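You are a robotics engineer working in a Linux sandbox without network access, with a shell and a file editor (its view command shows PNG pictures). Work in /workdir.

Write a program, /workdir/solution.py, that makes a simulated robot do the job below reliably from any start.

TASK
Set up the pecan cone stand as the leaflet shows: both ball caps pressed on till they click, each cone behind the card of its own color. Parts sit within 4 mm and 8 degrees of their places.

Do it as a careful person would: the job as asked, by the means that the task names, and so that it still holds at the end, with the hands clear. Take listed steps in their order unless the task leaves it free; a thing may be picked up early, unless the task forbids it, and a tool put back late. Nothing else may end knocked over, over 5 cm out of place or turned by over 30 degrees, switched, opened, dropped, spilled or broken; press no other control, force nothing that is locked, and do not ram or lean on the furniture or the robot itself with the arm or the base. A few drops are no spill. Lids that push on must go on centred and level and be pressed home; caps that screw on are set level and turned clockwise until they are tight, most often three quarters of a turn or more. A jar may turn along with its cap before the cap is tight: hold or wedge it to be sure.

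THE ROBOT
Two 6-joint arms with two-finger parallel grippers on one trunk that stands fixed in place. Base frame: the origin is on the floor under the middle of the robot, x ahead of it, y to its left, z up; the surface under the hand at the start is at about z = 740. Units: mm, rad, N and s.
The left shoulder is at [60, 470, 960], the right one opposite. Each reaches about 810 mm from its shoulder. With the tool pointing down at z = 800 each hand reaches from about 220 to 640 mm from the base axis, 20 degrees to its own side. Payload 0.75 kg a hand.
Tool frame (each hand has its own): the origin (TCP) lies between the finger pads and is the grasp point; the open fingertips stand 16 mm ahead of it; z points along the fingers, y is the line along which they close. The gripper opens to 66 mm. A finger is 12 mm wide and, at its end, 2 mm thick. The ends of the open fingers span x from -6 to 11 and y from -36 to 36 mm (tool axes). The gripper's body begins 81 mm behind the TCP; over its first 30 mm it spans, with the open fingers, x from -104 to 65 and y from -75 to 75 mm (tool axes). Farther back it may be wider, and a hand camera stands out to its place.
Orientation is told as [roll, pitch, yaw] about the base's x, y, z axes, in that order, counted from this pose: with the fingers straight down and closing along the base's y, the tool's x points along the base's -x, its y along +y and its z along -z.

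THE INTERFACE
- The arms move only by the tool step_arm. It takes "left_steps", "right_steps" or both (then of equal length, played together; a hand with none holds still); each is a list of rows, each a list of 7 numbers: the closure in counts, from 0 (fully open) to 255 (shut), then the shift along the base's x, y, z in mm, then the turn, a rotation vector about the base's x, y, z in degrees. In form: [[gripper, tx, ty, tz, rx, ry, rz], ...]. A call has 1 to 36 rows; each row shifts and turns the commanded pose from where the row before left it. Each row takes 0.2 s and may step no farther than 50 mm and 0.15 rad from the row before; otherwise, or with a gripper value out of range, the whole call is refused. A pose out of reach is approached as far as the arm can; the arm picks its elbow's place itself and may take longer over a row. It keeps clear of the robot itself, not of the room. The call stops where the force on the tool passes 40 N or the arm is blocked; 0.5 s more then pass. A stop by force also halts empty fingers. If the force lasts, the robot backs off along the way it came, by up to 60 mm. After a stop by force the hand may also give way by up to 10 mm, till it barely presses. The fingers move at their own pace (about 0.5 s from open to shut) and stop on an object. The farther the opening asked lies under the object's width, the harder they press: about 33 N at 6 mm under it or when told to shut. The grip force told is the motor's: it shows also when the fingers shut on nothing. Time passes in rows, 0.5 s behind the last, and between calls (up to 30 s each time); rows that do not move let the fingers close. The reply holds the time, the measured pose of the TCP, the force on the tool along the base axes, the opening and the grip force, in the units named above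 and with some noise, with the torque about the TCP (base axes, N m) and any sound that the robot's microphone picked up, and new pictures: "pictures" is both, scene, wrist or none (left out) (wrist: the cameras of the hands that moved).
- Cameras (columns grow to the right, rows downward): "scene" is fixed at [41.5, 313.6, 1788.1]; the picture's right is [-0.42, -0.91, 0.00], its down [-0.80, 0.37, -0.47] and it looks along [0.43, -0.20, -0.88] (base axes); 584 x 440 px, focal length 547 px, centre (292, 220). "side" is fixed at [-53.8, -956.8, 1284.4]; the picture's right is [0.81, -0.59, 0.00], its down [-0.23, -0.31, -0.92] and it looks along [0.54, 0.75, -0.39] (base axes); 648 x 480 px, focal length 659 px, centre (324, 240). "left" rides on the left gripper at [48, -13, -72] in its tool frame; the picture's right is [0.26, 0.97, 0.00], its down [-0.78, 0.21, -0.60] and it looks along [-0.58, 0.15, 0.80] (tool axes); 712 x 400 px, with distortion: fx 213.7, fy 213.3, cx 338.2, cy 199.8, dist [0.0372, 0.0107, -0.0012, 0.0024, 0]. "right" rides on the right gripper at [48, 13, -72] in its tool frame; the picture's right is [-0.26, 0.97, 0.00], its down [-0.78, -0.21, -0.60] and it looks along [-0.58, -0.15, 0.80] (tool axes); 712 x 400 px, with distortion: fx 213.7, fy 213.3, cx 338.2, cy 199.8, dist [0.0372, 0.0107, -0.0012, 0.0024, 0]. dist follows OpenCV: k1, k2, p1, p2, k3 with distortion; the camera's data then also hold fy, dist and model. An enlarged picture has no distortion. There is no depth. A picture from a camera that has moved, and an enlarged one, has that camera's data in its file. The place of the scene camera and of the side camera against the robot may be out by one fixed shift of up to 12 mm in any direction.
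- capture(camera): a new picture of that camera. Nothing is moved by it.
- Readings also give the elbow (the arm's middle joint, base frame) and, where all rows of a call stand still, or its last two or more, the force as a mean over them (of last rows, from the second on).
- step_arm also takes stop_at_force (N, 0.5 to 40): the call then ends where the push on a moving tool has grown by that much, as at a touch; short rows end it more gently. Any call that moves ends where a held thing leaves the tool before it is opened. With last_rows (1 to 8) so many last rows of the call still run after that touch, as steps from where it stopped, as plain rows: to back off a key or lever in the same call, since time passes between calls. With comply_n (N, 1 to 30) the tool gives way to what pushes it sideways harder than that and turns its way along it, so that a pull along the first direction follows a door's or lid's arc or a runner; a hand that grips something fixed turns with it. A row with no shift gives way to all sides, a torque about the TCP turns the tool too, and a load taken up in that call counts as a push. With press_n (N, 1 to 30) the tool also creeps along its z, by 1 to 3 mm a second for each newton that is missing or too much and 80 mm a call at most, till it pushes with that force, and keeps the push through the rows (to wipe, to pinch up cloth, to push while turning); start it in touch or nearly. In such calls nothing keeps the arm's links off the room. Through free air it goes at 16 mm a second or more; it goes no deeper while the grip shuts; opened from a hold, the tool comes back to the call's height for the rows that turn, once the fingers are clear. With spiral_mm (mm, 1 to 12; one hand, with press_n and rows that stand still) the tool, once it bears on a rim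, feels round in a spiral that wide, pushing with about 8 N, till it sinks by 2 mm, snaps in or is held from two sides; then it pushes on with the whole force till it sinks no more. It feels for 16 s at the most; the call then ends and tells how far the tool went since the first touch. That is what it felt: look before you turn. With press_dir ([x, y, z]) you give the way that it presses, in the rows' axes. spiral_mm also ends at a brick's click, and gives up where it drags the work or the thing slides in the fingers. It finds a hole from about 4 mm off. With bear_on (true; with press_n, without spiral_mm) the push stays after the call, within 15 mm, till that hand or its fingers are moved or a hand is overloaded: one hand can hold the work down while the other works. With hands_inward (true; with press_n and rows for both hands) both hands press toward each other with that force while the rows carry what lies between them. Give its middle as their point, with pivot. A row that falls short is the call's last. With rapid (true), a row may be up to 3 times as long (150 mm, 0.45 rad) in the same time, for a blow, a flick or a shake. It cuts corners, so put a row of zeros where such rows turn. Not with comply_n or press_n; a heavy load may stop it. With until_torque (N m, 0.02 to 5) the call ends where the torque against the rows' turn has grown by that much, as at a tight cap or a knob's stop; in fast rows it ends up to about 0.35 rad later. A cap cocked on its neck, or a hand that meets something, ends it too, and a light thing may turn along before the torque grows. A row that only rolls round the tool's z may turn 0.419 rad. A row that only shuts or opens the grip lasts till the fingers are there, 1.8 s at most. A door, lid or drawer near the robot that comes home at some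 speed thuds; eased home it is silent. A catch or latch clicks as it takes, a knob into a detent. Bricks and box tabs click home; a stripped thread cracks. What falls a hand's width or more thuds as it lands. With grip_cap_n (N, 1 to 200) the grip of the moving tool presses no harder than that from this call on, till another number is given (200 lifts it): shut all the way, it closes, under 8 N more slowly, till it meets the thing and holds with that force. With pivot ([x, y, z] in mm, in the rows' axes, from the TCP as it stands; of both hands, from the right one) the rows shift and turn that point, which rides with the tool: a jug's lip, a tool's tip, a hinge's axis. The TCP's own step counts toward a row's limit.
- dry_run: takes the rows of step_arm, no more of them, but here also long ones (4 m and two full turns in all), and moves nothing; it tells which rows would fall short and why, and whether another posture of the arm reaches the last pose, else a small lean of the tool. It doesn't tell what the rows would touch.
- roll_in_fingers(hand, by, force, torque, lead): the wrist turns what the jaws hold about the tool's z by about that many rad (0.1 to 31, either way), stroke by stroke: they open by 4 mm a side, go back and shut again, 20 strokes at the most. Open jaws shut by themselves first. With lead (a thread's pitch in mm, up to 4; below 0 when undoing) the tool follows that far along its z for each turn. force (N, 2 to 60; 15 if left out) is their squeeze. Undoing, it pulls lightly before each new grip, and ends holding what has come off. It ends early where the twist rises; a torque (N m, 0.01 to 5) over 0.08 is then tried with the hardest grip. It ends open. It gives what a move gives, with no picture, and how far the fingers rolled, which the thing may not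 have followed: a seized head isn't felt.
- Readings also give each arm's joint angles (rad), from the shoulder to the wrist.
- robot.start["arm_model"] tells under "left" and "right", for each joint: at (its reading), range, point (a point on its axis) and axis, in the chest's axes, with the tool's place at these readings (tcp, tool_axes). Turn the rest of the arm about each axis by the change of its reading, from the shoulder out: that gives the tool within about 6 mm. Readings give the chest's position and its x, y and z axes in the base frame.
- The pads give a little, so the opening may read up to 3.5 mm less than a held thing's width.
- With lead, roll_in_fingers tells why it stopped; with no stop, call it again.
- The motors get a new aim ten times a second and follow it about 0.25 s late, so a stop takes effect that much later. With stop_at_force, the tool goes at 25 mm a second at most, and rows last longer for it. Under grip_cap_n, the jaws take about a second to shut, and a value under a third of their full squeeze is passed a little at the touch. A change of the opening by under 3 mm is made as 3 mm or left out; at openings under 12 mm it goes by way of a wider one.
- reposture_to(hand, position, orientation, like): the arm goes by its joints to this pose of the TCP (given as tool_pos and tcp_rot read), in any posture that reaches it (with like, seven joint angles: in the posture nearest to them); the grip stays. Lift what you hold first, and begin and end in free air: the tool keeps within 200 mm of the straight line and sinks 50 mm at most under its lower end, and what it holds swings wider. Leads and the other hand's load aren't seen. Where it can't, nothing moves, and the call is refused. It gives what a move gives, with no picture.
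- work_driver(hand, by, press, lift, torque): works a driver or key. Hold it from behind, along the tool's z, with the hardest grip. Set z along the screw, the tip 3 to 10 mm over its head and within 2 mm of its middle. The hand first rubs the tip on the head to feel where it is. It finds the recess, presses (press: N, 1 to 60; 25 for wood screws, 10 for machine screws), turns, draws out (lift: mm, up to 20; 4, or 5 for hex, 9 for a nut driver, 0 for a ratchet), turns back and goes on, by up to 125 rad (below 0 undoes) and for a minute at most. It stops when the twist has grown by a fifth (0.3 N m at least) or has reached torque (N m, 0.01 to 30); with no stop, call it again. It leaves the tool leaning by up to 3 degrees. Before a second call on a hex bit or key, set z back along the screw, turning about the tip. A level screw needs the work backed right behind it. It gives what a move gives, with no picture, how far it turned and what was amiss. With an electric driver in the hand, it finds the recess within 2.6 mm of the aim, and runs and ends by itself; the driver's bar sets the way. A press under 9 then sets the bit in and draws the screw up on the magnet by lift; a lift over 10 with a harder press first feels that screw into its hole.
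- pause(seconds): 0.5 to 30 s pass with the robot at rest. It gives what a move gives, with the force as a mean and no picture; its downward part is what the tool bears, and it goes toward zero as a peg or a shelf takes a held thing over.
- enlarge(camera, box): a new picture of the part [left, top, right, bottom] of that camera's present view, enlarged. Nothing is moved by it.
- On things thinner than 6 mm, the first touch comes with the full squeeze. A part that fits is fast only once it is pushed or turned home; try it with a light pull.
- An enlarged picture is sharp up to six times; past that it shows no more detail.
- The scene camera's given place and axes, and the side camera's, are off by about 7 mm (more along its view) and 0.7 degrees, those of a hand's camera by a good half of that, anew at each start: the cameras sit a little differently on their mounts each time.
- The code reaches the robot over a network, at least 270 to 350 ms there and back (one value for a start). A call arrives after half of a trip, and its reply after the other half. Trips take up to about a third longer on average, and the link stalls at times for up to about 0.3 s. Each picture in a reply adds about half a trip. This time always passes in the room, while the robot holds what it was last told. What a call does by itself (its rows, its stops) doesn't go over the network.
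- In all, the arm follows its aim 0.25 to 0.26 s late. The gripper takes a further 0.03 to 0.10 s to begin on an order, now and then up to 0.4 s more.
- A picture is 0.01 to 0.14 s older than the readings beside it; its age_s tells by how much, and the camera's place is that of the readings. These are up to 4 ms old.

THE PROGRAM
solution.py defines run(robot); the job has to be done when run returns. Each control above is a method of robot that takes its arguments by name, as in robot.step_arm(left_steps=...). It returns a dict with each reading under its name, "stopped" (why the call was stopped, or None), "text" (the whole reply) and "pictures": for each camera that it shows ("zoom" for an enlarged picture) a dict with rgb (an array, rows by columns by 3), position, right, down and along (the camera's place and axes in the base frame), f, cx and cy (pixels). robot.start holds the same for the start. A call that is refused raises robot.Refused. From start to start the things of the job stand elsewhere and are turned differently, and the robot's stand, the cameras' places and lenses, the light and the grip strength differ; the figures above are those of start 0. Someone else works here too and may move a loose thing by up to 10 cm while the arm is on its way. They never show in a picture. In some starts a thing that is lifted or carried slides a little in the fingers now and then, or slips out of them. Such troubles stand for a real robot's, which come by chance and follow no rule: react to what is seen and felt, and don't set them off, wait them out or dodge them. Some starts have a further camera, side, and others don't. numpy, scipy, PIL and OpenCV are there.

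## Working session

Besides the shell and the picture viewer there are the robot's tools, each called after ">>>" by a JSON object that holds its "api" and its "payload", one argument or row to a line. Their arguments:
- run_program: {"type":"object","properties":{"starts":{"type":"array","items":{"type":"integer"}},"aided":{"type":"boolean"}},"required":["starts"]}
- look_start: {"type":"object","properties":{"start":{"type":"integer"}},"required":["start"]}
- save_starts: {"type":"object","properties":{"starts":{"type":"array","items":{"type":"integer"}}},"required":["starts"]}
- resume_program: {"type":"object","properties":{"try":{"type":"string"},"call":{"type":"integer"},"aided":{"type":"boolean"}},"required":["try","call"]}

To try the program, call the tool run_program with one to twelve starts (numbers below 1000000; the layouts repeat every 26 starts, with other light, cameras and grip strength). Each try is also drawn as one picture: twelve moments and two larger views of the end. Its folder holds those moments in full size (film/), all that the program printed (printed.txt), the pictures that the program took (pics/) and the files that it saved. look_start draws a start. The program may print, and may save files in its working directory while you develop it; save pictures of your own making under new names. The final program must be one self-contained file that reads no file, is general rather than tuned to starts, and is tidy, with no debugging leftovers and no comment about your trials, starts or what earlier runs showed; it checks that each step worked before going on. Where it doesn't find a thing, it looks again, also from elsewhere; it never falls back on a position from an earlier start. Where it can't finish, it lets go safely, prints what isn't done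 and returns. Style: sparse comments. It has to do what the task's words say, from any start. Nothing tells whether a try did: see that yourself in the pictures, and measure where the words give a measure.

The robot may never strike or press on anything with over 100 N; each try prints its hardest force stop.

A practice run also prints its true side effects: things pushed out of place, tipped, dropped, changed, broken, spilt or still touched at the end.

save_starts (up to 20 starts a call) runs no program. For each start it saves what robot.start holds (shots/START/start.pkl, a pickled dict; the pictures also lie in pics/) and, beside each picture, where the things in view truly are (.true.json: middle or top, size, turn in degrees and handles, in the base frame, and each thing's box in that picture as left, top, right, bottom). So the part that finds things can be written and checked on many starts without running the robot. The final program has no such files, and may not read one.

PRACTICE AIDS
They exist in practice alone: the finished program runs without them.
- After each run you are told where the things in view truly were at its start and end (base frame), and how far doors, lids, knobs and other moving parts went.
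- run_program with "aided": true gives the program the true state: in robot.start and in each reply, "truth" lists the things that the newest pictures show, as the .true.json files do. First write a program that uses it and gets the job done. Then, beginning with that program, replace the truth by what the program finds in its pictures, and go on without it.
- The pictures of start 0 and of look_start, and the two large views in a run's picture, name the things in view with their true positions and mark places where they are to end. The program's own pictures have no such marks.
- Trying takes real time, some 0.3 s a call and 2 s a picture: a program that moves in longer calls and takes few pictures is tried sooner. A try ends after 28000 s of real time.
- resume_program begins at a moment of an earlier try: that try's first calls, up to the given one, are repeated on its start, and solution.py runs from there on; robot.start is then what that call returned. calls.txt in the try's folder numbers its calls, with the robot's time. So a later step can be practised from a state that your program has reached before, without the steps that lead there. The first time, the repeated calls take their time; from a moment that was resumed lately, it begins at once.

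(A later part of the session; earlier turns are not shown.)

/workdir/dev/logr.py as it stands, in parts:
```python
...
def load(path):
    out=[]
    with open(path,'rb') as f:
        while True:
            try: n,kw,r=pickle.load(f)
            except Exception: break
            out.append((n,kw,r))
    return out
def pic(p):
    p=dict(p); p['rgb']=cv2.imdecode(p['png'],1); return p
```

>>> {"api": "run_program", "payload": {
  "starts": [90,81,86,84,80,101,88,91],
  "aided": true
}}

```text
start 90: the program ran to its end; ended at 945 s after 476 calls; force stops 0; side effects: none; picture: runs/035_start90/film.png
truly, at the start (base frame, mm): stand base middle [530.0, 69.0, 748.0], turned -93.0 degrees; end board middle [425.0, -132.0, 812.0], turned -86.0 degrees; cone shelf middle [245.0, -21.0, 745.0], turned -89.0 degrees; sign post middle [475.0, -229.0, 788.0], turned -86.0 degrees; end board middle [429.0, -182.0, 812.0], turned -86.0 degrees; cone shelf middle [345.0, 66.0, 745.0], turned -97.0 degrees; sign post middle [391.0, -235.0, 788.0], turned -86.0 degrees; sign board middle [663.0, -242.0, 762.0], turned 100.0 degrees; red pecan cone middle [355.0, 255.0, 753.0], turned -90.0 degrees; red pecan cone middle [515.0, 331.0, 753.0], turned -90.0 degrees; red flavor card middle [442.0, -295.0, 766.0], turned -86.0 degrees; green pecan cone middle [355.0, 331.0, 753.0], turned -90.0 degrees; green pecan cone middle [515.0, 407.0, 753.0], turned -90.0 degrees; green flavor card middle [489.0, -292.0, 766.0], turned -86.0 degrees; blue pecan cone middle [355.0, 407.0, 753.0], turned -90.0 degrees; blue pecan cone middle [515.0, 255.0, 753.0], turned -90.0 degrees
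truly, at the end (base frame, mm): stand base middle [354.0, 57.0, 748.0], turned -23.0 degrees; end board middle [463.0, 26.0, 812.0], turned -23.0 degrees; cone shelf middle [346.0, 36.0, 833.0], turned -23.0 degrees; sign post middle [477.0, 60.0, 908.0], turned -143.0 degrees; end board middle [256.0, 112.0, 812.0], turned -23.0 degrees; cone shelf middle [374.0, 102.0, 861.0], turned 157.0 degrees; sign post middle [270.0, 145.0, 909.0], turned -113.0 degrees; sign board middle [663.0, -242.0, 762.0], turned 100.0 degrees; red pecan cone middle [355.0, 255.0, 753.0], turned -90.0 degrees; red pecan cone middle [515.0, 331.0, 753.0], turned -90.0 degrees; red flavor card middle [441.0, -296.0, 766.0], turned -86.0 degrees; green pecan cone middle [355.0, 331.0, 753.0], turned -90.0 degrees; green pecan cone middle [515.0, 407.0, 753.0], turned -90.0 degrees; green flavor card middle [489.0, -292.0, 766.0], turned -86.0 degrees; blue pecan cone middle [355.0, 407.0, 753.0], turned -90.0 degrees; blue pecan cone middle [515.0, 255.0, 753.0], turned -90.0 degrees
the shelf slipped out of the left hand; looking again
the board slipped out of the right hand; looking again
there is no hold to slide the sign by; looking again
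there is no hold to slide the sign by; looking again
there is no hold to slide the sign by; looking again
there is no hold to slide the sign by; looking again
there is no hold to slide the sign by; looking again
there is no hold to slide the sign by; looking again
there is no hold to slide the sign by; looking again
there is no hold to slide the sign by; looking again
there is no hold to slide the sign by; looking again
giving up: there is no hold to slide the sign by
not done: left ball cap, right ball cap, blue back cone, green back cone, red back cone, sign, blue front cone, green front cone, red front cone, blue card, green card, red card

start 81: the program ran to its end; ended at 2094 s after 820 calls; force stops 0; side effects: cs ball0 on the floor; picture: runs/035_start81/film.png
truly, at the start (base frame, mm): stand base middle [582.0, -6.0, 748.0], turned -179.0 degrees; end board middle [470.0, -158.0, 812.0], turned -95.0 degrees; cone shelf middle [309.0, 26.0, 745.0], turned -85.0 degrees; sign post middle [502.0, -262.0, 788.0], turned -95.0 degrees; end board middle [465.0, -208.0, 812.0], turned -95.0 degrees; cone shelf middle [397.0, 28.0, 745.0], turned -88.0 degrees; sign post middle [419.0, -254.0, 788.0], turned -95.0 degrees; sign board middle [698.0, -206.0, 762.0], turned -168.0 degrees; red pecan cone middle [405.0, 255.0, 753.0], turned -90.0 degrees; red pecan cone middle [565.0, 331.0, 753.0], turned -90.0 degrees; red flavor card middle [459.0, -322.0, 766.0], turned -95.0 degrees; green pecan cone middle [405.0, 331.0, 753.0], turned -90.0 degrees; green pecan cone middle [565.0, 407.0, 753.0], turned -90.0 degrees; green flavor card middle [506.0, -327.0, 766.0], turned -95.0 degrees; blue pecan cone middle [405.0, 407.0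, 753.0], turned -90.0 degrees; blue pecan cone middle [565.0, 255.0, 753.0], turned -90.0 degrees
truly, at the end (base frame, mm): stand base middle [384.0, -52.0, 748.0], turned -4.0 degrees; end board middle [486.0, -28.0, 826.0], turned -4.0 degrees; cone shelf middle [384.0, -32.0, 858.0], turned 28.0 degrees; sign post middle [493.0, -272.0, 789.0], turned -91.0 degrees; end board middle [275.0, -127.0, 804.0], turned -68.0 degrees; cone shelf middle [328.0, -158.0, 874.0], turned -14.0 degrees; sign post middle [409.0, -270.0, 789.0], turned -91.0 degrees; sign board middle [698.0, -206.0, 762.0], turned -168.0 degrees; red pecan cone middle [405.0, 255.0, 753.0], turned -90.0 degrees; red pecan cone middle [565.0, 331.0, 753.0], turned -90.0 degrees; red flavor card middle [453.0, -335.0, 766.0], turned -91.0 degrees; green pecan cone middle [405.0, 331.0, 753.0], turned -90.0 degrees; green pecan cone middle [565.0, 407.0, 753.0], turned -90.0 degrees; green flavor card middle [501.0, -336.0, 766.0], turned -91.0 degrees; blue pecan cone middle [405.0, 407.0, 753.0], turned -90.0 degrees; blue pecan cone middle [565.0, 255.0, 753.0], turned -90.0 degrees
the cap slipped out (test); looking again
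there is no part for the right ball cap; looking again
the cap slipped out (test); looking again
the base isn't to be seen where it should be; looking again
the stand isn't to be found; looking again
the stand isn't to be found; looking again
the stand isn't to be found; looking again
the stand isn't to be found; looking again
the stand isn't to be found; looking again
the stand isn't to be found; looking again
giving up: the stand isn't to be found
not done: right ball cap, blue back cone, green back cone, red back cone, left sign post, right sign post, sign, blue front cone, green front cone, red front cone, blue card, green card, red card

start 86: the program ran to its end; ended at 885 s after 394 calls; force stops 0; side effects: none; picture: runs/035_start86/film.png
truly, at the start (base frame, mm): stand base middle [546.0, 67.0, 748.0], turned -86.0 degrees; end board middle [484.0, -196.0, 812.0], turned -89.0 degrees; cone shelf middle [301.0, 37.0, 745.0], turned -92.0 degrees; sign post middle [528.0, -295.0, 788.0], turned -89.0 degrees; end board middle [485.0, -246.0, 812.0], turned -89.0 degrees; cone shelf middle [399.0, -2.0, 745.0], turned -86.0 degrees; sign post middle [444.0, -297.0, 788.0], turned -89.0 degrees; sign board middle [625.0, -231.0, 762.0], turned -107.0 degrees; red pecan cone middle [405.0, 255.0, 753.0], turned -90.0 degrees; red pecan cone middle [565.0, 331.0, 753.0], turned -90.0 degrees; red flavor card middle [492.0, -360.0, 766.0], turned -89.0 degrees; green pecan cone middle [405.0, 331.0, 753.0], turned -90.0 degrees; green pecan cone middle [565.0, 407.0, 753.0], turned -90.0 degrees; green flavor card middle [540.0, -359.0, 766.0], turned -89.0 degrees; blue pecan cone middle [405.0, 407.0, 753.0], turned -90.0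 degrees; blue pecan cone middle [565.0, 255.0, 753.0], turned -90.0 degrees
truly, at the end (base frame, mm): stand base middle [395.0, -8.0, 748.0], turned -26.0 degrees; end board middle [502.0, -46.0, 812.0], turned -26.0 degrees; cone shelf middle [385.0, -29.0, 833.0], turned -26.0 degrees; sign post middle [528.0, -295.0, 789.0], turned -89.0 degrees; end board middle [301.0, 54.0, 812.0], turned -26.0 degrees; cone shelf middle [293.0, 128.0, 754.0], turned 55.0 degrees; sign post middle [444.0, -297.0, 789.0], turned -89.0 degrees; sign board middle [625.0, -231.0, 762.0], turned -107.0 degrees; red pecan cone middle [405.0, 255.0, 753.0], turned -90.0 degrees; red pecan cone middle [565.0, 331.0, 753.0], turned -90.0 degrees; red flavor card middle [492.0, -360.0, 766.0], turned -89.0 degrees; green pecan cone middle [405.0, 331.0, 753.0], turned -90.0 degrees; green pecan cone middle [565.0, 407.0, 753.0], turned -90.0 degrees; green flavor card middle [540.0, -359.0, 766.0], turned -89.0 degrees; blue pecan cone middle [405.0, 407.0, 753.0], turned -90.0 degrees; blue pecan cone middle [565.0, 255.0, 753.0], turned -90.0 degrees
the shelf slipped out (test); looking again
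the shelf isn't to be seen where it should be; looking again
the shelf isn't where it was; looking again
the shelf can't be got to its place; looking again
the shelf can't be got to its place; looking again
the shelf can't be got to its place; looking again
the shelf can't be got to its place; looking again
the shelf can't be got to its place; looking again
the shelf can't be got to its place; looking again
the shelf can't be got to its place; looking again
giving up: the shelf can't be got to its place
not done: back shelf, left ball cap, right ball cap, blue back cone, green back cone, red back cone, left sign post, right sign post, sign, blue front cone, green front cone, red front cone, blue card, green card, red card

start 84: the program ran to its end; ended at 670 s after 345 calls; force stops 0; side effects: none; picture: runs/035_start84/film.png
truly, at the start (base frame, mm): stand base middle [572.0, 95.0, 748.0], turned -92.0 degrees; end board middle [476.0, -117.0, 812.0], turned -90.0 degrees; cone shelf middle [298.0, 84.0, 745.0], turned -88.0 degrees; sign post middle [517.0, -217.0, 788.0], turned -90.0 degrees; end board middle [476.0, -167.0, 812.0], turned -90.0 degrees; cone shelf middle [403.0, 88.0, 745.0], turned -100.0 degrees; sign post middle [433.0, -216.0, 788.0], turned -90.0 degrees; sign board middle [596.0, -265.0, 762.0], turned 88.0 degrees; red pecan cone middle [405.0, 305.0, 753.0], turned -90.0 degrees; red pecan cone middle [565.0, 381.0, 753.0], turned -90.0 degrees; red flavor card middle [479.0, -281.0, 766.0], turned -90.0 degrees; green pecan cone middle [405.0, 381.0, 753.0], turned -90.0 degrees; green pecan cone middle [565.0, 457.0, 753.0], turned -90.0 degrees; green flavor card middle [527.0, -281.0, 766.0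], turned -90.0 degrees; blue pecan cone middle [405.0, 457.0, 753.0], turned -90.0 degrees; blue pecan cone middle [565.0, 305.0, 753.0], turned -90.0 degrees
truly, at the end (base frame, mm): stand base middle [394.0, 51.0, 748.0], turned -12.0 degrees; end board middle [476.0, -117.0, 812.0], turned -90.0 degrees; cone shelf middle [280.0, 350.0, 745.0], turned -91.0 degrees; sign post middle [517.0, -217.0, 788.0], turned -90.0 degrees; end board middle [476.0, -167.0, 812.0], turned -90.0 degrees; cone shelf middle [290.0, 350.0, 755.0], turned 89.0 degrees; sign post middle [433.0, -216.0, 788.0], turned -90.0 degrees; sign board middle [596.0, -265.0, 762.0], turned 88.0 degrees; red pecan cone middle [405.0, 305.0, 753.0], turned -90.0 degrees; red pecan cone middle [565.0, 381.0, 753.0], turned -90.0 degrees; red flavor card middle [477.0, -142.0, 786.0], turned 32.0 degrees; green pecan cone middle [405.0, 381.0, 753.0], turned -90.0 degrees; green pecan cone middle [565.0, 457.0, 753.0], turned -90.0 degrees; green flavor card middle [527.0, -281.0, 766.0], turned -90.0 degrees; blue pecan cone middle [405.0, 457.0, 753.0], turned -90.0 degrees; blue pecan cone middle [565.0, 305.0, 753.0], turned -90.0 degrees
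the blue card slipped out (test); looking again
there is no part for the blue card; looking again
there is no part for the blue card; looking again
the blue card isn't to be seen where it should be; looking again
the blue card sits awkwardly in the fingers; looking again
the blue card sits awkwardly in the fingers; looking again
the blue card sits awkwardly in the fingers; looking again
the blue card sits awkwardly in the fingers; looking again
the blue card sits awkwardly in the fingers; looking again
giving up: the blue card sits awkwardly in the fingers
not done: right end board, left end board, front shelf, back shelf, left ball cap, right ball cap, blue back cone, green back cone, red back cone, left sign post, right sign post, sign, blue front cone, green front cone, red front cone, blue card, green card, red card

start 80: the program ran to its end; ended at 593 s after 287 calls; force stops 0; side effects: none; picture: runs/035_start80/film.png
truly, at the start (base frame, mm): stand base middle [540.0, 8.0, 748.0], turned -91.0 degrees; end board middle [462.0, -173.0, 812.0], turned -88.0 degrees; cone shelf middle [301.0, 77.0, 745.0], turned -82.0 degrees; sign post middle [507.0, -271.0, 788.0], turned -88.0 degrees; end board middle [463.0, -223.0, 812.0], turned -88.0 degrees; cone shelf middle [402.0, 55.0, 745.0], turned -87.0 degrees; sign post middle [423.0, -274.0, 788.0], turned -88.0 degrees; sign board middle [735.0, -231.0, 762.0], turned -14.0 degrees; red pecan cone middle [405.0, 255.0, 753.0], turned -90.0 degrees; red pecan cone middle [565.0, 331.0, 753.0], turned -90.0 degrees; red flavor card middle [471.0, -336.0, 766.0], turned -88.0 degrees; green pecan cone middle [405.0, 331.0, 753.0], turned -90.0 degrees; green pecan cone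 middle [565.0, 407.0, 753.0], turned -90.0 degrees; green flavor card middle [519.0, -335.0, 766.0], turned -88.0 degrees; blue pecan cone middle [405.0, 407.0, 753.0], turned -90.0 degrees; blue pecan cone middle [565.0, 255.0, 753.0], turned -90.0 degrees
truly, at the end (base frame, mm): stand base middle [405.0, 18.0, 748.0], turned -32.0 degrees; end board middle [534.0, -160.0, 767.0], turned -88.0 degrees; cone shelf middle [271.0, 312.0, 745.0], turned 91.0 degrees; sign post middle [507.0, -271.0, 789.0], turned -88.0 degrees; end board middle [507.0, -30.0, 812.0], turned -32.0 degrees; cone shelf middle [283.0, 311.0, 755.0], turned 91.0 degrees; sign post middle [423.0, -274.0, 789.0], turned -88.0 degrees; sign board middle [735.0, -231.0, 762.0], turned -14.0 degrees; red pecan cone middle [405.0, 255.0, 753.0], turned -90.0 degrees; red pecan cone middle [565.0, 331.0, 753.0], turned -90.0 degrees; red flavor card middle [471.0, -336.0, 766.0], turned -88.0 degrees; green pecan cone middle [405.0, 331.0, 753.0], turned -90.0 degrees; green pecan cone middle [565.0, 407.0, 753.0], turned -90.0 degrees; green flavor card middle [519.0, -335.0, 766.0], turned -88.0 degrees; blue pecan cone middle [405.0, 407.0, 753.0], turned -90.0 degrees; blue pecan cone middle [565.0, 255.0, 753.0], turned -90.0 degrees
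the board slipped out (test); looking again
the board can't be got to its place; looking again
the board can't be got to its place; looking again
the board can't be got to its place; looking again
the board can't be got to its place; looking again
the board can't be got to its place; looking again
the board can't be got to its place; looking again
the board can't be got to its place; looking again
the board can't be got to its place; looking again
the board can't be got to its place; looking again
giving up: the board can't be got to its place
not done: left end board, front shelf, back shelf, left ball cap, right ball cap, blue back cone, green back cone, red back cone, left sign post, right sign post, sign, blue front cone, green front cone, red front cone, blue card, green card, red card

start 101: the program did not end by itself; ended at 152 s after 61 calls; force stops 0; side effects: none; picture: runs/035_start101/film.png
truly, at the start (base frame, mm): stand base middle [523.0, 29.0, 748.0], turned -94.0 degrees; end board middle [431.0, -166.0, 812.0], turned -94.0 degrees; cone shelf middle [241.0, 58.0, 745.0], turned -90.0 degrees; sign post middle [467.0, -269.0, 788.0], turned -94.0 degrees; end board middle [428.0, -216.0, 812.0], turned -94.0 degrees; cone shelf middle [335.0, 58.0, 745.0], turned -86.0 degrees; sign post middle [383.0, -263.0, 788.0], turned -94.0 degrees; sign board middle [647.0, -298.0, 762.0], turned -101.0 degrees; red pecan cone middle [355.0, 255.0, 753.0], turned -90.0 degrees; red pecan cone middle [515.0, 331.0, 753.0], turned -90.0 degrees; red flavor card middle [424.0, -330.0, 766.0], turned -94.0 degrees; green pecan cone middle [355.0, 331.0, 753.0], turned -90.0 degrees; green pecan cone middle [515.0, 407.0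, 753.0], turned -90.0 degrees; green flavor card middle [472.0, -334.0, 766.0], turned -94.0 degrees; blue pecan cone middle [355.0, 407.0, 753.0], turned -90.0 degrees; blue pecan cone middle [515.0, 255.0, 753.0], turned -90.0 degrees
truly, at the end (base frame, mm): stand base middle [523.0, 29.0, 748.0], turned -94.0 degrees; end board middle [431.0, -166.0, 812.0], turned -94.0 degrees; cone shelf middle [241.0, 58.0, 745.0], turned -90.0 degrees; sign post middle [467.0, -269.0, 788.0], turned -94.0 degrees; end board middle [428.0, -216.0, 812.0], turned -94.0 degrees; cone shelf middle [335.0, 58.0, 745.0], turned -86.0 degrees; sign post middle [383.0, -263.0, 788.0], turned -94.0 degrees; sign board middle [647.0, -298.0, 762.0], turned -101.0 degrees; red pecan cone middle [355.0, 255.0, 753.0], turned -90.0 degrees; red pecan cone middle [515.0, 331.0, 753.0], turned -90.0 degrees; red flavor card middle [424.0, -330.0, 766.0], turned -94.0 degrees; green pecan cone middle [355.0, 331.0, 753.0], turned -90.0 degrees; green pecan cone middle [515.0, 407.0, 753.0], turned -90.0 degrees; green flavor card middle [472.0, -334.0, 766.0], turned -94.0 degrees; blue pecan cone middle [355.0, 407.0, 753.0], turned -90.0 degrees; blue pecan cone middle [515.0, 255.0, 753.0], turned -90.0 degrees

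start 88: the program ran to its end; ended at 2593 s after 1081 calls; force stops 0; side effects: none; picture: runs/035_start88/film.png
truly, at the start (base frame, mm): stand base middle [569.0, 64.0, 748.0], turned -95.0 degrees; end board middle [475.0, -148.0, 812.0], turned -90.0 degrees; cone shelf middle [313.0, 33.0, 745.0], turned -90.0 degrees; sign post middle [517.0, -248.0, 788.0], turned -90.0 degrees; end board middle [475.0, -198.0, 812.0], turned -90.0 degrees; cone shelf middle [420.0, 36.0, 745.0], turned -88.0 degrees; sign post middle [433.0, -248.0, 788.0], turned -90.0 degrees; sign board middle [675.0, -232.0, 762.0], turned -43.0 degrees; red pecan cone middle [405.0, 255.0, 753.0], turned -90.0 degrees; red pecan cone middle [565.0, 331.0, 753.0], turned -90.0 degrees; red flavor card middle [479.0, -312.0, 766.0], turned -90.0 degrees; green pecan cone middle [405.0, 331.0, 753.0], turned -90.0 degrees; green pecan cone middle [565.0, 407.0, 753.0], turned -90.0 degrees; green flavor card middle [527.0, -312.0, 766.0], turned -90.0 degrees; blue pecan cone middle [405.0, 407.0, 753.0], turned -90.0 degrees; blue pecan cone middle [565.0, 255.0, 753.0], turned -90.0 degrees
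truly, at the end (base frame, mm): stand base middle [403.0, 38.0, 748.0], turned -11.0 degrees; end board middle [574.0, 83.0, 756.0], turned -13.0 degrees; cone shelf middle [275.0, 329.0, 745.0], turned 90.0 degrees; sign post middle [515.0, -250.0, 788.0], turned -88.0 degrees; end board middle [516.0, 31.0, 812.0], turned -11.0 degrees; cone shelf middle [263.0, 330.0, 755.0], turned 90.0 degrees; sign post middle [431.0, -252.0, 788.0], turned -88.0 degrees; sign board middle [675.0, -232.0, 762.0], turned -43.0 degrees; red pecan cone middle [405.0, 255.0, 753.0], turned -90.0 degrees; red pecan cone middle [565.0, 331.0, 753.0], turned -90.0 degrees; red flavor card middle [479.0, -315.0, 766.0], turned -88.0 degrees; green pecan cone middle [405.0, 331.0, 753.0], turned -90.0 degrees; green pecan cone middle [565.0, 407.0, 753.0], turned -90.0 degrees; green flavor card middle [527.0, -313.0, 766.0], turned -88.0 degrees; blue pecan cone middle [405.0, 407.0, 753.0], turned -90.0 degrees; blue pecan cone middle [565.0, 255.0, 753.0], turned -90.0 degrees
the board slipped out (test); looking again
the board doesn't go in; looking again
the board doesn't go in; looking again
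the board doesn't go in; looking again
the board isn't where it was; looking again
the board can't be got to its place; looking again
the board can't be got to its place; looking again
the board can't be got to its place; looking again
the board can't be got to its place; looking again
the board can't be got to its place; looking again
the board can't be got to its place; looking again
the board can't be got to its place; looking again
the board can't be got to its place; looking again
giving up: the board can't be got to its place
not done: left end board, front shelf, back shelf, left ball cap, right ball cap, blue back cone, green back cone, red back cone, left sign post, right sign post, sign, blue front cone, green front cone, red front cone, blue card, green card, red card

start 91: the program ran to its end; ended at 580 s after 293 calls; force stops 0; side effects: none; picture: runs/035_start91/film.png
truly, at the start (base frame, mm): stand base middle [576.0, 28.0, 748.0], turned -90.0 degrees; end board middle [476.0, -148.0, 812.0], turned -88.0 degrees; cone shelf middle [302.0, 38.0, 745.0], turned -90.0 degrees; sign post middle [521.0, -247.0, 788.0], turned -88.0 degrees; end board middle [477.0, -198.0, 812.0], turned -88.0 degrees; cone shelf middle [422.0, 51.0, 745.0], turned -94.0 degrees; sign post middle [437.0, -249.0, 788.0], turned -88.0 degrees; sign board middle [640.0, -262.0, 762.0], turned -111.0 degrees; red pecan cone middle [405.0, 255.0, 753.0], turned -90.0 degrees; red pecan cone middle [565.0, 331.0, 753.0], turned -90.0 degrees; red flavor card middle [484.0, -312.0, 766.0], turned -88.0 degrees; green pecan cone middle [405.0, 331.0, 753.0], turned -90.0 degrees; green pecan cone middle [565.0, 407.0, 753.0], turned -90.0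 degrees; green flavor card middle [532.0, -311.0, 766.0], turned -88.0 degrees; blue pecan cone middle [405.0, 407.0, 753.0], turned -90.0 degrees; blue pecan cone middle [565.0, 255.0, 753.0], turned -90.0 degrees
truly, at the end (base frame, mm): stand base middle [401.0, 26.0, 748.0], turned -20.0 degrees; end board middle [476.0, -148.0, 812.0], turned -88.0 degrees; cone shelf middle [279.0, 328.0, 745.0], turned 90.0 degrees; sign post middle [521.0, -247.0, 788.0], turned -88.0 degrees; end board middle [477.0, -198.0, 812.0], turned -88.0 degrees; cone shelf middle [290.0, 330.0, 755.0], turned 90.0 degrees; sign post middle [437.0, -249.0, 788.0], turned -88.0 degrees; sign board middle [640.0, -262.0, 762.0], turned -111.0 degrees; red pecan cone middle [405.0, 255.0, 753.0], turned -90.0 degrees; red pecan cone middle [565.0, 331.0, 753.0], turned -90.0 degrees; red flavor card middle [441.0, -64.0, 766.0], turned -20.0 degrees; green pecan cone middle [405.0, 331.0, 753.0], turned -90.0 degrees; green pecan cone middle [565.0, 407.0, 753.0], turned -90.0 degrees; green flavor card middle [321.0, -134.0, 741.0], turned -20.0 degrees; blue pecan cone middle [405.0, 407.0, 753.0], turned -90.0 degrees; blue pecan cone middle [565.0, 255.0, 753.0], turned -90.0 degrees
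the blue card slipped out (test); looking again
the green card slipped out (test); looking again
the green card can't be got to its place; looking again
the green card can't be got to its place; looking again
the green card can't be got to its place; looking again
the green card can't be got to its place; looking again
the green card can't be got to its place; looking again
the green card can't be got to its place; looking again
the green card can't be got to its place; looking again
the green card can't be got to its place; looking again
giving up: the green card can't be got to its place
not done: right end board, left end board, front shelf, back shelf, left ball cap, right ball cap, blue back cone, green back cone, red back cone, left sign post, right sign post, sign, blue front cone, green front cone, red front cone, green card, red card
```

```bash
cd /workdir; free -m; nproc; cat runs/035_start101/printed.txt | tail -5; tail -3 runs/035_start101/dev.txt; tail -3 runs/035_start101/calls.txt | cut -c1-200; ls runs/035_start101; dmesg 2>/dev/null | tail -5; grep -v "^  " /tmp/d3.txt | cut -c1-110; tail -n 6 /tmp/d1.txt /tmp/d2.txt | grep -v "^  " | cut -c1-100
```

```text
               total        used        free      shared  buff/cache   available
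Mem:            3984         383        3496          13         348        3601
Swap:              0           0           0
2
[61] CHECKPOINT survey wall 248s
59 150.3 s enlarge
60 150.9 s enlarge
61 151.5 s enlarge
calls.txt
ck
dev.txt
film
film.png
log.pkl
pics
printed.txt
solution.py
0~1 sign to [ 572. -383.] ok 260s calls 421 rows 3807 pics 300
1~1 base to [613.  32.] ok 153s calls 381 rows 3436 pics 279
2~1 red cone to [453. 209.] ok 90s calls 379 rows 3295 pics 275
3~1 base to [638.   1.] ok 81s calls 391 rows 3588 pics 284
4~1 base to [672.  94.] ok 78s calls 425 rows 3833 pics 300
5~1 blue cone to [372. 501.] ok 79s calls 411 rows 3750 pics 289
6~1 sign to [ 679. -278.] ok 61s calls 379 rows 3435 pics 277
7~1 sign to [ 716. -293.] ok 70s calls 398 rows 3510 pics 289
8~1 base to [587.  24.] ok 59s calls 378 rows 3241 pics 277
9~1 base to [637.   2.] ok 82s calls 429 rows 3844 pics 305
10~1 cap to [ 279. -134.] ok 63s calls 382 rows 3436 pics 275
/workdir/dev/dry.py:21: RuntimeWarning: invalid value encountered in arccos
11~1 shelf to [377. 108.] ok 61s calls 392 rows 3519 pics 284
12~1 shelf to [234. -83.] ok 54s calls 392 rows 3505 pics 284
13~1 base to [586.  89.] ok 40s calls 382 rows 3486 pics 277
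14~1 green cone to [310. 345.] ok 34s calls 383 rows 3487 pics 277
16~1 base to [602. 108.] ok 36s calls 381 rows 3412 pics 277
17~1 green cone to [667. 414.] ok 50s calls 423 rows 3896 pics 298
18~1 sign to [ 624. -313.] ok 51s calls 380 rows 3382 pics 275
19~1 base to [607.  35.] ok 68s calls 395 rows 3485 pics 286
20~1 green cone to [649. 438.] ok 60s calls 391 rows 3460 pics 282
21~1 base to [600.  56.] ok 59s calls 380 rows 3342 pics 277
22~1 shelf to [249.  74.] ok 78s calls 418 rows 3716 pics 298
23~1 base to [602.  -5.] ok 43s calls 380 rows 3451 pics 282
24~1 sign to [ 570. -273.] ok 39s calls 406 rows 3656 pics 287
25~1 cap to [ 368. -161.] ok 41s calls 379 rows 3323 pics 275
==> /tmp/d1.txt <==
20 ok 61s calls 378 rows 3296 pics 275
22 ok 69s calls 409 rows 3642 pics 291
24 ok 159s calls 406 rows 3656 pics 287

==> /tmp/d2.txt <==
19 ok 66s calls 392 rows 3431 pics 284
21 ok 49s calls 378 rows 3333 pics 275
25 ok 82s calls 378 rows 3297 pics 275
```

```bash
cd /workdir && grep -v descend runs/035_start90/dev.txt | grep -B7 -A9 "slipped" | cut -c1-170; grep -h "slipped" runs/03[0-4]_*/printed.txt | sort | uniq -c
```

```text
[66] review []
[70] move miss [ 0.6 -0.9 -0.1] [-0.1 -0.1 -0.1] z 758.6 F [-4.7, 7.7, 3.2]
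[71] set_fingers 0 -> 53.2
[72] move miss [0.5 0.1 2.4] [-0.2 -0.2 -0. ] z 768.9 F [0.2, -0.7, -6.4]
[73] move miss [-0.6  1.7 -0.4] [ 0.1  0.  -0. ] z 789.3 F [1.1, -0.3, -6.1]
[73] lay [376. 506. 740.]
[74] !! stopped in row 33 (left hand): the held thing left the tool; the commanded pose is now the measured one ['stopped in row 33 (left hand): the held thing left the t
[74] TROUBLE the shelf slipped out of the left hand
[74] recover ...
[75] set_fingers 8.0 -> 8.0
[87] review []
[90] look2 left0.88  lb[ 0.4  0.3 -0.3]0.19 0.7s
[90] recover lost []
[90] slide shelf 2 to [267. -24.] 90
[90] grasp right shelf at [252. -24. 740.] lean 0
[91] set_fingers 53 -> 52.8
[94] look3 right0.88 shelf 0.88 d[-0.4  0.3  0. ] [ 0.   0.  -0.1] rb[-0.7  0.7 -0. ]0.06 0.3s
--
[199] set_fingers 22 -> 22.4
[202] look20 right0.71 board 0.83 d[0.7 0.2 0. ] [ 0.   0.  -0.2] rb[ 0.4  0.7 -0.2]0.17 0.2s
[204] review []
[207] move miss [ 0.3 -0.2  0.5] [ 0.  -0.2  0.1] z 827.7 F [0.6, 0.8, 3.2]
[208] set_fingers 0 -> 9.5
[209] move miss [ 1.3 -0.7  2. ] [-0.  -0.3 -0.2] z 838.5 F [1.7, 0.4, -6.6]
[210] !! stopped in row 7 (right hand): the held thing left the tool; the commanded pose is now the measured one ['stopped in row 7 (right hand): the held thing left the 
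[210] TROUBLE the board slipped out of the right hand
[210] recover ...
[212] set_fingers 8.0 -> 8.0
[225] review []
[228] look21 right0.79  rb[ 1.2 -0.3 -1.4]0.27 0.9s
[228] recover lost []
[228] holds False left end board off [ 274.3 -204.4   -0.3] tilt 0.0
[228] grasp right board at [ 434. -187.  746.] lean 30
[229] set_fingers 22 -> 22.0
[232] look22 right0.74 board 0.89 d[ 2.5  0.  -0.1] [-0.  -0.9 -0. ] rb[0.2 0.9 0.2]0.12 0.3s
      2 the shelf slipped out of the left hand; looking again
```

```bash
cd /workdir && ls runs/035_start81/film | tr '\n' ' '; python3 - <<'E'
import sys,glob; sys.path.insert(0,'dev')
from logr import load,pic
import cv2,numpy as np
ims=[]
for s in (81,86,84,80,88,91):
    L=load(f'runs/035_start{s}/log.pkl')
    txt=open(f'runs/035_start{s}/dev.txt').read().split('\n')
    for l in txt:
        if 'TEST DROP' in l:
            n=int(l[1:l.index(']')]); print(s,l)
            V=[pic(r['pictures']['zoom'])['rgb'] for nm,kw,r in L[n:n+25] if nm=='enlarge' and kw['camera']=='scene'][:3]
            im=cv2.resize(np.ascontiguousarray(V[1]),(480,360)); cv2.putText(im,f'{s} {l[-50:]}',(3,14),0,.45,(0,0,255),1); ims.append(im[...,::-1])
while len(ims)%4: ims.append(ims[0]*0)
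cv2.imwrite('/tmp/v.jpg',np.vstack([np.hstack(ims[k:k+4]) for k in range(0,len(ims),4)]))
E
```

```text
00_0s.png 01_68s.png 02_118s.png 03_196s.png 04_319s.png 05_502s.png 06_700s.png 07_919s.png 08_1136s.png 09_1418s.png 10_1761s.png 11_2094s.png 81 [347] TEST DROP cap from [333. -65. 862.]
81 [486] TEST DROP cap from [297.  71. 874.]
86 [215] TEST DROP shelf from [ 278.  143. 1080.]
84 [142] TEST DROP blue card from [ 478. -150.  936.]
80 [157] TEST DROP board from [ 490. -111.  784.]
88 [161] TEST DROP board from [519. -23. 790.]
91 [149] TEST DROP blue card from [ 490. -304.  919.]
91 [209] TEST DROP green card from [331. -98. 861.]
```

View /tmp/v.jpg

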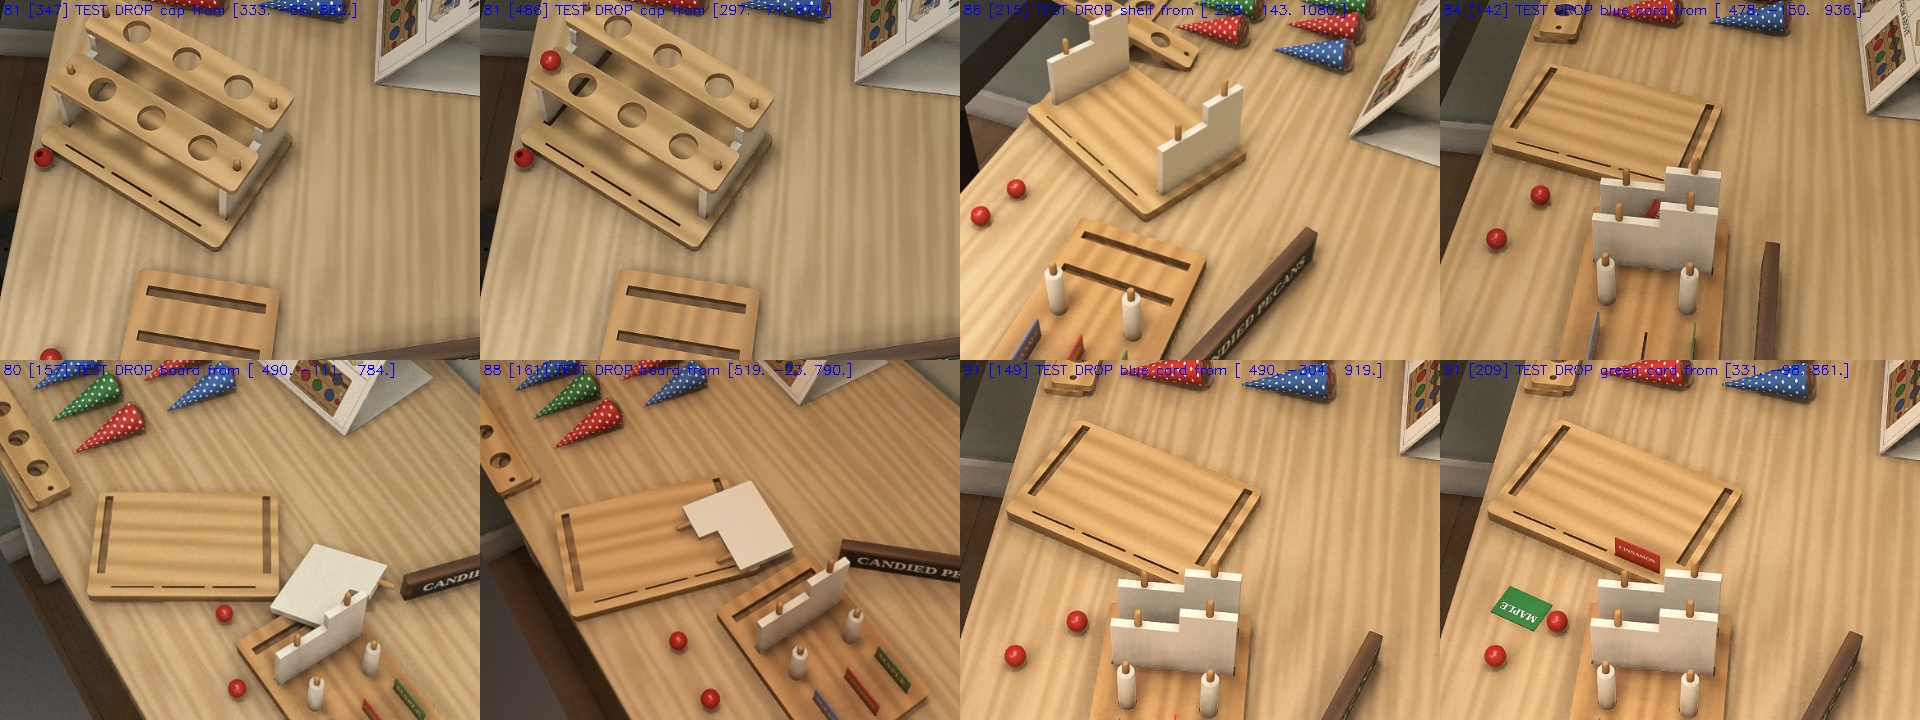

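```bash
cd /workdir && grep -v descend runs/035_start88/dev.txt | sed -n '/TEST DROP/,$p' | cut -c1-190 | grep -v "move miss" | head -48; grep -v descend runs/035_start88/dev.txt | sed -n '/put_up left/,$p' | cut -c1-120 | head -12
```

```text
[161] TEST DROP board from [519. -23. 790.]
[162] set_fingers 23.3 -> 23.4
[163] set_fingers 0 -> 0.0
[163] TROUBLE the board slipped out (test)
[163] recover ...
[165] set_fingers 8.0 -> 8.1
[178] review []
[181] look14 right0.77  rb[ 0.4 -0.2  0.5]0.10 0.8s
[184] look15 right0.75  rb[ 0.4 -0.1  0.3]0.10 0.9s
[184] recover lost []
[184] holds False right end board off [ -7.2 -33.2 -50.3] tilt 90.0
[184] grasp right board at [ 478. -199.  746.] lean 30
[185] set_fingers 22 -> 21.9
[188] look16 right0.79 board 0.90 d[0.  0.1 0. ] [ 0.   0.  -0.2] rb[ 0.  -0.  -0.2]0.11 0.3s
[190] review []
[193] set_fingers 0 -> 9.3
[195] put_up right right end board
[201] look17 right0.87,scene0.89,side0.83 board 0.88 d[ 0.5 -1.4  1.9] [-1.  -0.6  0.3] | base 0.85 d[-0.2 -0.2  0. ] [ 0. -0.  0.] rb[-0.7  0.6  0.8]0.24 0.7s
[205] look18 right0.86,scene0.88,side0.83 board 0.87 d[-0.8 -0.8 -0.2] [-1.   1.   0.4] | base 0.84 d[-0.1  0.1  0. ] [-0.  0. -0.] rb[-0.3  0.4  0.6]0.17 0.8s
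[232] look19 right0.83,scene0.90,side0.82 board 0.86 d[-1.  -2.3  1.7] [-0.9  0.4 -0.2] | base 0.82 d[ 1.   1.2 -0. ] [ 0.  -0.   0.6] rb[-0.7 -0.4  1.2]0.27 2.5s
[259] look20 right0.79,scene0.89,side0.77 board 0.87 d[-0.8 -1.7  1.2] [-1.3  0.8  0.2] | base 0.72 d[1.5 1.  0. ] [ 0.  -0.   0.2] rb[-0.3  0.1  1.1]0.36 2.5s
[286] look21 right0.79,scene0.88,side0.76 board 0.85 d[-1.  -1.8  0.7] [-1.2  0.5  0.1] | base 0.70 d[1.3 1.1 0. ] [-0.   0.   0.3] rb[-0.6  0.   0.5]0.34 2.6s
[313] look22 right0.80,scene0.90,side0.79 board 0.84 d[-0.5 -1.   0.1] [-0.6  0.3 -0.1] | base 0.75 d[1.3 1.1 0. ] [-0.   0.   0.2] rb[-0.6 -0.2 -0.4]0.35 2.9s
[340] look23 right0.77,scene0.92,side0.79 board 0.85 d[-0.1 -0.9  2.7] [-0.6 -0.  -0.1] | base 0.76 d[0.6 1.1 0. ] [ 0.  -0.   0.3] rb[-0.6  0.3  0.4]0.37 2.7s
[363] TROUBLE the board doesn't go in
[363] recover ...
[375] review []
[375] recover lost []
[375] put_up right rack
[381] look24 right0.70,scene0.85,side0.83 board 0.88 d[-1.7  0.1  0.9] [-0.4  1.  -0.2] | rack 0.82 d[ 0.4 -1.4  0. ] [0.  0.  0.2] rb[-0.1  0.5 -0.2]0.17 1.0s
[385] look25 right0.69,scene0.84,side0.81 board 0.88 d[-0.5 -0.2  0.2] [-0.1  0.2 -0.1] | rack 0.82 d[0.1 0.  0. ] [ 0.  0. -0.] rb[-0.2  0.5 -0.3]0.15 0.9s
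[407] look26 right0.73,scene0.85,side0.81 board 0.89 d[-1.3 -0.9  0. ] [-0.4  1.1  0. ] | rack 0.82 d[ 0.5 -0.8  0. ] [0.  0.  0.1] rb[-0.1  0.  -0.3]0.18 0.9s
[424] push (4, 4, 4, 0, 0) at [ 474.3 -198.8  814.6] F [0.4, -0.5, 1.9] w 9.3 
[427] look27 right0.70,scene0.80,side0.80 board 0.88 d[-0.6 -0.2  0.2] [-0.1  0.3 -0.2] | rack 0.82 d[0.5 0.1 0. ] [0.  0.  0.1] rb[-0.3  0.1 -0.1]0.15 0.8s
[427] holds True rack off [-1.1 -0.6 -0. ] tilt 0.7
[428] set_fingers 22 -> 22.5
[432] look28 right0.74,scene0.87,side0.83 board 0.91 d[ 0.9  0.3 -0.1] [ 0.6 -0.3 -0.1] rb[-0.2 -0.2 -0.7]0.21 1.0s
[432] holds True rack off [-0.7 -0.2 -0.1] tilt 0.1
[432] holds False right end board off [ -1.9 -28.7 -49.6] tilt 89.3
[432] grasp right board at [ 479. -198.  746.] lean 30
[433] set_fingers 22 -> 22.5
[435] look29 right0.70 board 0.88 d[ 0.2 -0.5 -0.4] [-0.2  0.1 -0.3] rb[ 0.3 -0.2 -0.5]0.09 0.3s
[437] review []
[444] set_fingers 0 -> 9.3
[446] put_up right right end board
[452] look30 right0.78,scene0.84,side0.74 board 0.87 d[-0.1 -0.7  0.9] [-0.2  0.2  0.3] | base 0.66 d[-0.6 -0.2 -0. ] [-0.   0.  -0.3] rb[-0.4  0.   0.3]0.34 2.4s
[456] look31 right0.79,scene0.86,side0.75 board 0.86 d[-0.8 -1.7  0.3] [-1.3  0.6  0.1] | base 0.69 d[-0.3  0.1  0. ] [0. 0. 0.] rb[-0.6  0.1  0.6]0.31 1.8s
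[483] look32 right0.79,scene0.87,side0.75 board 0.85 d[-0.7 -0.4  1.1] [-0.3  0.6  0.3] | base 0.70 d[1.3 1.  0. ] [-0.   0.   0.3] rb[-0.4  0.   0.3]0.28 1.6s
```

```bash
cd /workdir && for s in 80 86 84; do echo == $s; grep -v descend runs/035_start$s/dev.txt | sed -n '/TEST DROP/,$p' | cut -c1-150 | grep -v "move miss\|set_fingers\|recover \.\.\.\|review \[\]\|push" | awk '!(/TROUBLE/ && seen[substr($0,index($0,"TROUBLE"))]++)' | head -26; done; ls runs/035_start{80,86,88,91}/ck/*.pkl | tr '\n' ' '
```

```text
== 80
[157] TEST DROP board from [ 490. -111.  784.]
[159] TROUBLE the board slipped out (test)
[176] look13 right0.84  rb[-0.  -0.3  0.2]0.06 0.9s
[176] recover lost []
[176] holds False right end board off [ 91.  -97.5 -44.5] tilt 76.9
[176] grasp right board at [ 464. -231.  746.] lean 20
[180] look14 right0.83 board 0.91 d[0.2 0.1 0. ] [0.  0.  0.1] rb[ 0.2 -0.2  0.2]0.12 0.2s
[187] put_up right right end board
[192] look15 right0.94,scene0.92,side0.84 board 0.93 d[0.8 1.4 0.5] [ 0.4 -0.3 -0.1] | base 0.88 d[ 0.1 -0.2  0. ] [ 0. -0.  0.] rb[0.  0.9 0.3]0.09 0
[196] look16 right0.93,scene0.93,side0.82 board 0.90 d[-0.3 -0.1  0. ] [-0.3  0.3 -0.1] | base 0.85 d[ 0.1 -0.1  0. ] [-0.  0. -0.] rb[-0.2  0.7  0.3]
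[205] look17 right0.91,scene0.92,side0.82 board 0.91 d[0.6 1.2 0.3] [ 0.7 -0.4  0.1] | base 0.82 d[-0.8 -0.6  0. ] [-0.   0.  -0.2] rb[-0.4  0.7  0.8]
[205] holds True right end board off [-0.9  1.3  0.2] tilt 0.9
[210] look18 right0.92,scene0.90,side0.83 board 0.92 d[-0.7 -1.8 -0.2] [-0.6  0.4 -0. ] rb[-0.1  0.3  0.8]0.20 0.7s
[210] holds True right end board off [-0.3  0.1 -0.1] tilt 0.2
[210] CHECKPOINT right end board wall 581s
[210] holds False left end board off [315.6 -96.3 -44.1] tilt 76.9
[210] TROUBLE the board can't be got to its place
[222] recover lost []
[222] holds False left end board off [315.6 -96.3 -44.1] tilt 76.9
[231] recover lost []
[231] holds False left end board off [315.6 -96.3 -44.1] tilt 76.9
[240] recover lost []
[240] holds False left end board off [315.6 -96.3 -44.1] tilt 76.9
[249] recover lost []
[249] holds False left end board off [315.6 -96.3 -44.1] tilt 76.9
[258] recover lost []
== 86
[215] TEST DROP shelf from [ 278.  143. 1080.]
[216] !! None ['heard: thud']
[217] TROUBLE the shelf slipped out (test)
[231] look24 left0.89  lb[-1.2  0.9 -1.9]0.32 0.8s
[231] recover lost []
[231] grasp left shelf at [278. 284. 740.] lean 10
[235] look25 left0.92 shelf 0.90 d[-0.1  0.3  0. ] [-0.  0. -0.] lb[ 2.7 -1.3  0.2]0.56 0.2s
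[243] put_up left front shelf
[249] look26 left0.80,scene0.87,side0.80 shelf 0.74 d[-1.4  1.8 -1.7] [ 0.7 -0.6  0.1] | base 0.86 d[ 0.2 -0.5  0. ] [ 0. -0.  0.] lb[-1.4  1.1 -1.8]0
[253] look27 left0.81,scene0.86,side0.81 shelf 0.76 d[ 0.  -0.5  0.5] [-0.3 -0.1  0.4] | base 0.88 d[0.1 0.1 0. ] [ 0. -0. -0.] lb[-0.9  1.2 -1.9]0.29
[266] look28 left0.80,scene0.85,side0.78 shelf 0.67 d[-0.5  1.  -0.1] [ 3.5  6.3 -0.6] | base 0.88 d[ 0.2 -0.2  0. ] [ 0. -0. -0.] lb[-0.8  1.2 -2. ]0
[266] holds False front shelf off [ 2.2 -0.2 11.7] tilt 5.5
[271] look29 left0.82,scene0.85,side0.80 shelf 0.80 d[ 0.1  0.  -0.2] [ 0.2  0.1 -0. ] | base 0.86 d[-0.1  0.   0. ] [ 0.  -0.   0.1] lb[-0.5  0.7 -2.
[281] look30 left0.81,scene0.84,side0.79 shelf 0.71 d[-0.6  0.3  0.5] [ 3.3  6.6 -0.2] | base 0.88 d[ 0.3 -0.1  0. ] [ 0.  -0.  -0.1] lb[-0.6  1.  -1.
[281] holds False front shelf off [ 2.9 -1.  11.7] tilt 5.4
[287] look31 left0.81,scene0.91,side0.82 shelf 0.82 d[ 0.2  0.  -0.3] [ 0.1  0.1 -0.1] | base 0.90 d[-0.1  0.1 -0. ] [ 0. -0.  0.] lb[-0.5  0.9 -2.5]0
[294] look32 left0.79,scene0.88,side0.80 shelf 0.74 d[0.5 0.2 0.3] [-0.2 -0.2  0.1] | base 0.89 d[-0.  0. -0.] [ 0. -0. -0.] lb[ 0.   1.3 -1.9]0.37 3.
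[294] holds True front shelf off [-0.2 -0.8  0.3] tilt 0.2
[299] look33 left0.82,scene0.88,side0.78 shelf 0.70 d[-0.1 -0.2  0.3] [0.3 0.2 0.3] lb[-0.6  1.1 -2.5]0.40 2.6s
[299] holds True front shelf off [-0.1 -1.1  0.6] tilt 0.2
[299] CHECKPOINT front shelf wall 757s
[299] grasp left shelf at [278. 285. 740.] lean 10
[303] look34 left0.49 shelf 0.31 d[-7.6  0.8  0. ] [0.  0.  0.1] lb[ 2.4 -0.7 -0.5]0.46 0.6s
[305] TROUBLE the shelf isn't to be seen where it should be
[316] recover lost []
[316] grasp left shelf at [271. 285. 740.] lean 10
== 84
[142] TEST DROP blue card from [ 478. -150.  936.]
[144] TROUBLE the blue card slipped out (test)
[161] look14 right0.86  rb[ 0.5 -0.1 -0.8]0.20 0.8s
[163] look15 right0.88  rb[ 1.4  0.1 -1.2]0.22 0.7s
[166] look16 right0.83  rb[ 0.4  0.3 -0.1]0.26 1.2s
[169] look17 right0.91  rb[-0.7 -0.2  3.1]0.20 0.8s
[172] look18 right0.92  rb[ 1.7  0.8 -0.3]0.34 0.8s
[175] look19 right0.85  rb[-0.2 -0.3  0.6]0.15 0.6s
[178] look20 left0.93  lb[ 0.1  0.4 -0.1]0.13 0.9s
[181] look21 left0.94  lb[ 0.5  0.3 -0.1]0.17 0.8s
[184] look22 right0.95  rb[-0.  -0.3  2.7]0.26 0.5s
[187] look23 left0.92  lb[-0.4  0.2  1.3]0.50 0.4s
[190] look24 left0.91  lb[ 0.4  0.3 -0.3]0.12 0.7s
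[193] look25 left0.96  lb[ 0.2  0.7 -0.7]0.10 0.8s
[196] look26 left0.90  lb[ 0.  -0.7  0.6]0.31 0.7s
[196] recover lost ['blue card']
[196] TROUBLE there is no part for the blue card
[212] look27 right0.86  rb[ 0.8 -0.5 -1.3]0.29 0.9s
[214] look28 right0.86  rb[ 1.5 -0.2 -1.1]0.28 0.9s
[217] look29 right0.83  rb[0.4 0.1 0.1]0.28 1.0s
[220] look30 right0.93  rb[-1.   0.   2.7]0.23 0.7s
[223] look31 right0.93  rb[ 1.4  1.  -0.3]0.28 0.7s
[226] look32 right0.87  rb[-0.2 -0.1  0.3]0.13 0.6s
[229] look33 left0.93  lb[-0.2  0.3  0.3]0.15 0.8s
[232] look34 left0.95  lb[ 0.5  0.4 -0.1]0.19 0.7s
[235] look35 right0.96  rb[-0.4 -0.6  2.7]0.25 0.5s
runs/035_start80/ck/115.pkl runs/035_start80/ck/144.pkl runs/035_start80/ck/210.pkl runs/035_start80/ck/60.pkl runs/035_start80/ck/83.pkl runs/035_start86/ck/104.pkl runs/035_start86/ck/131.pkl runs/035_start86/ck/166.pkl runs/035_start86/ck/201.pkl runs/035_start86/ck/299.pkl runs/035_start86/ck/59.pkl runs/035_start86/ck/83.pkl runs/035_start88/ck/115.pkl runs/035_start88/ck/142.pkl runs/035_start88/ck/60.pkl runs/035_start88/ck/91.pkl runs/035_start88/ck/991.pkl runs/035_start91/ck/108.pkl runs/035_start91/ck/135.pkl runs/035_start91/ck/197.pkl runs/035_start91/ck/59.pkl runs/035_start91/ck/83.pkl 
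```

```bash
cd /workdir && python3 - <<'E'
import sys,glob; sys.path.insert(0,'dev')
from logr import load,pic
import cv2,numpy as np
ims=[]
for s in (80,86,88,84):
    L=load(f'runs/035_start{s}/log.pkl')
    Z=[(kw['camera'],r) for nm,kw,r in L[-14:] if nm=='enlarge']
    sc=[pic(r['pictures']['zoom'])['rgb'] for c,r in Z if c=='scene'][-3:]; sd=[pic(r['pictures']['zoom'])['rgb'] for c,r in Z if c=='side'][-3:]
    for im in (sc[0 if s==86 else 1],sd[0 if s==86 else 1]):
        im=cv2.resize(np.ascontiguousarray(im),(480,360)); cv2.putText(im,f'{s}',(3,14),0,.45,(0,0,255),1); ims.append(im[...,::-1])
cv2.imwrite('/tmp/v.jpg',np.vstack([np.hstack(ims[k:k+4]) for k in range(0,len(ims),4)]))
E
```

```text
(no output)
```

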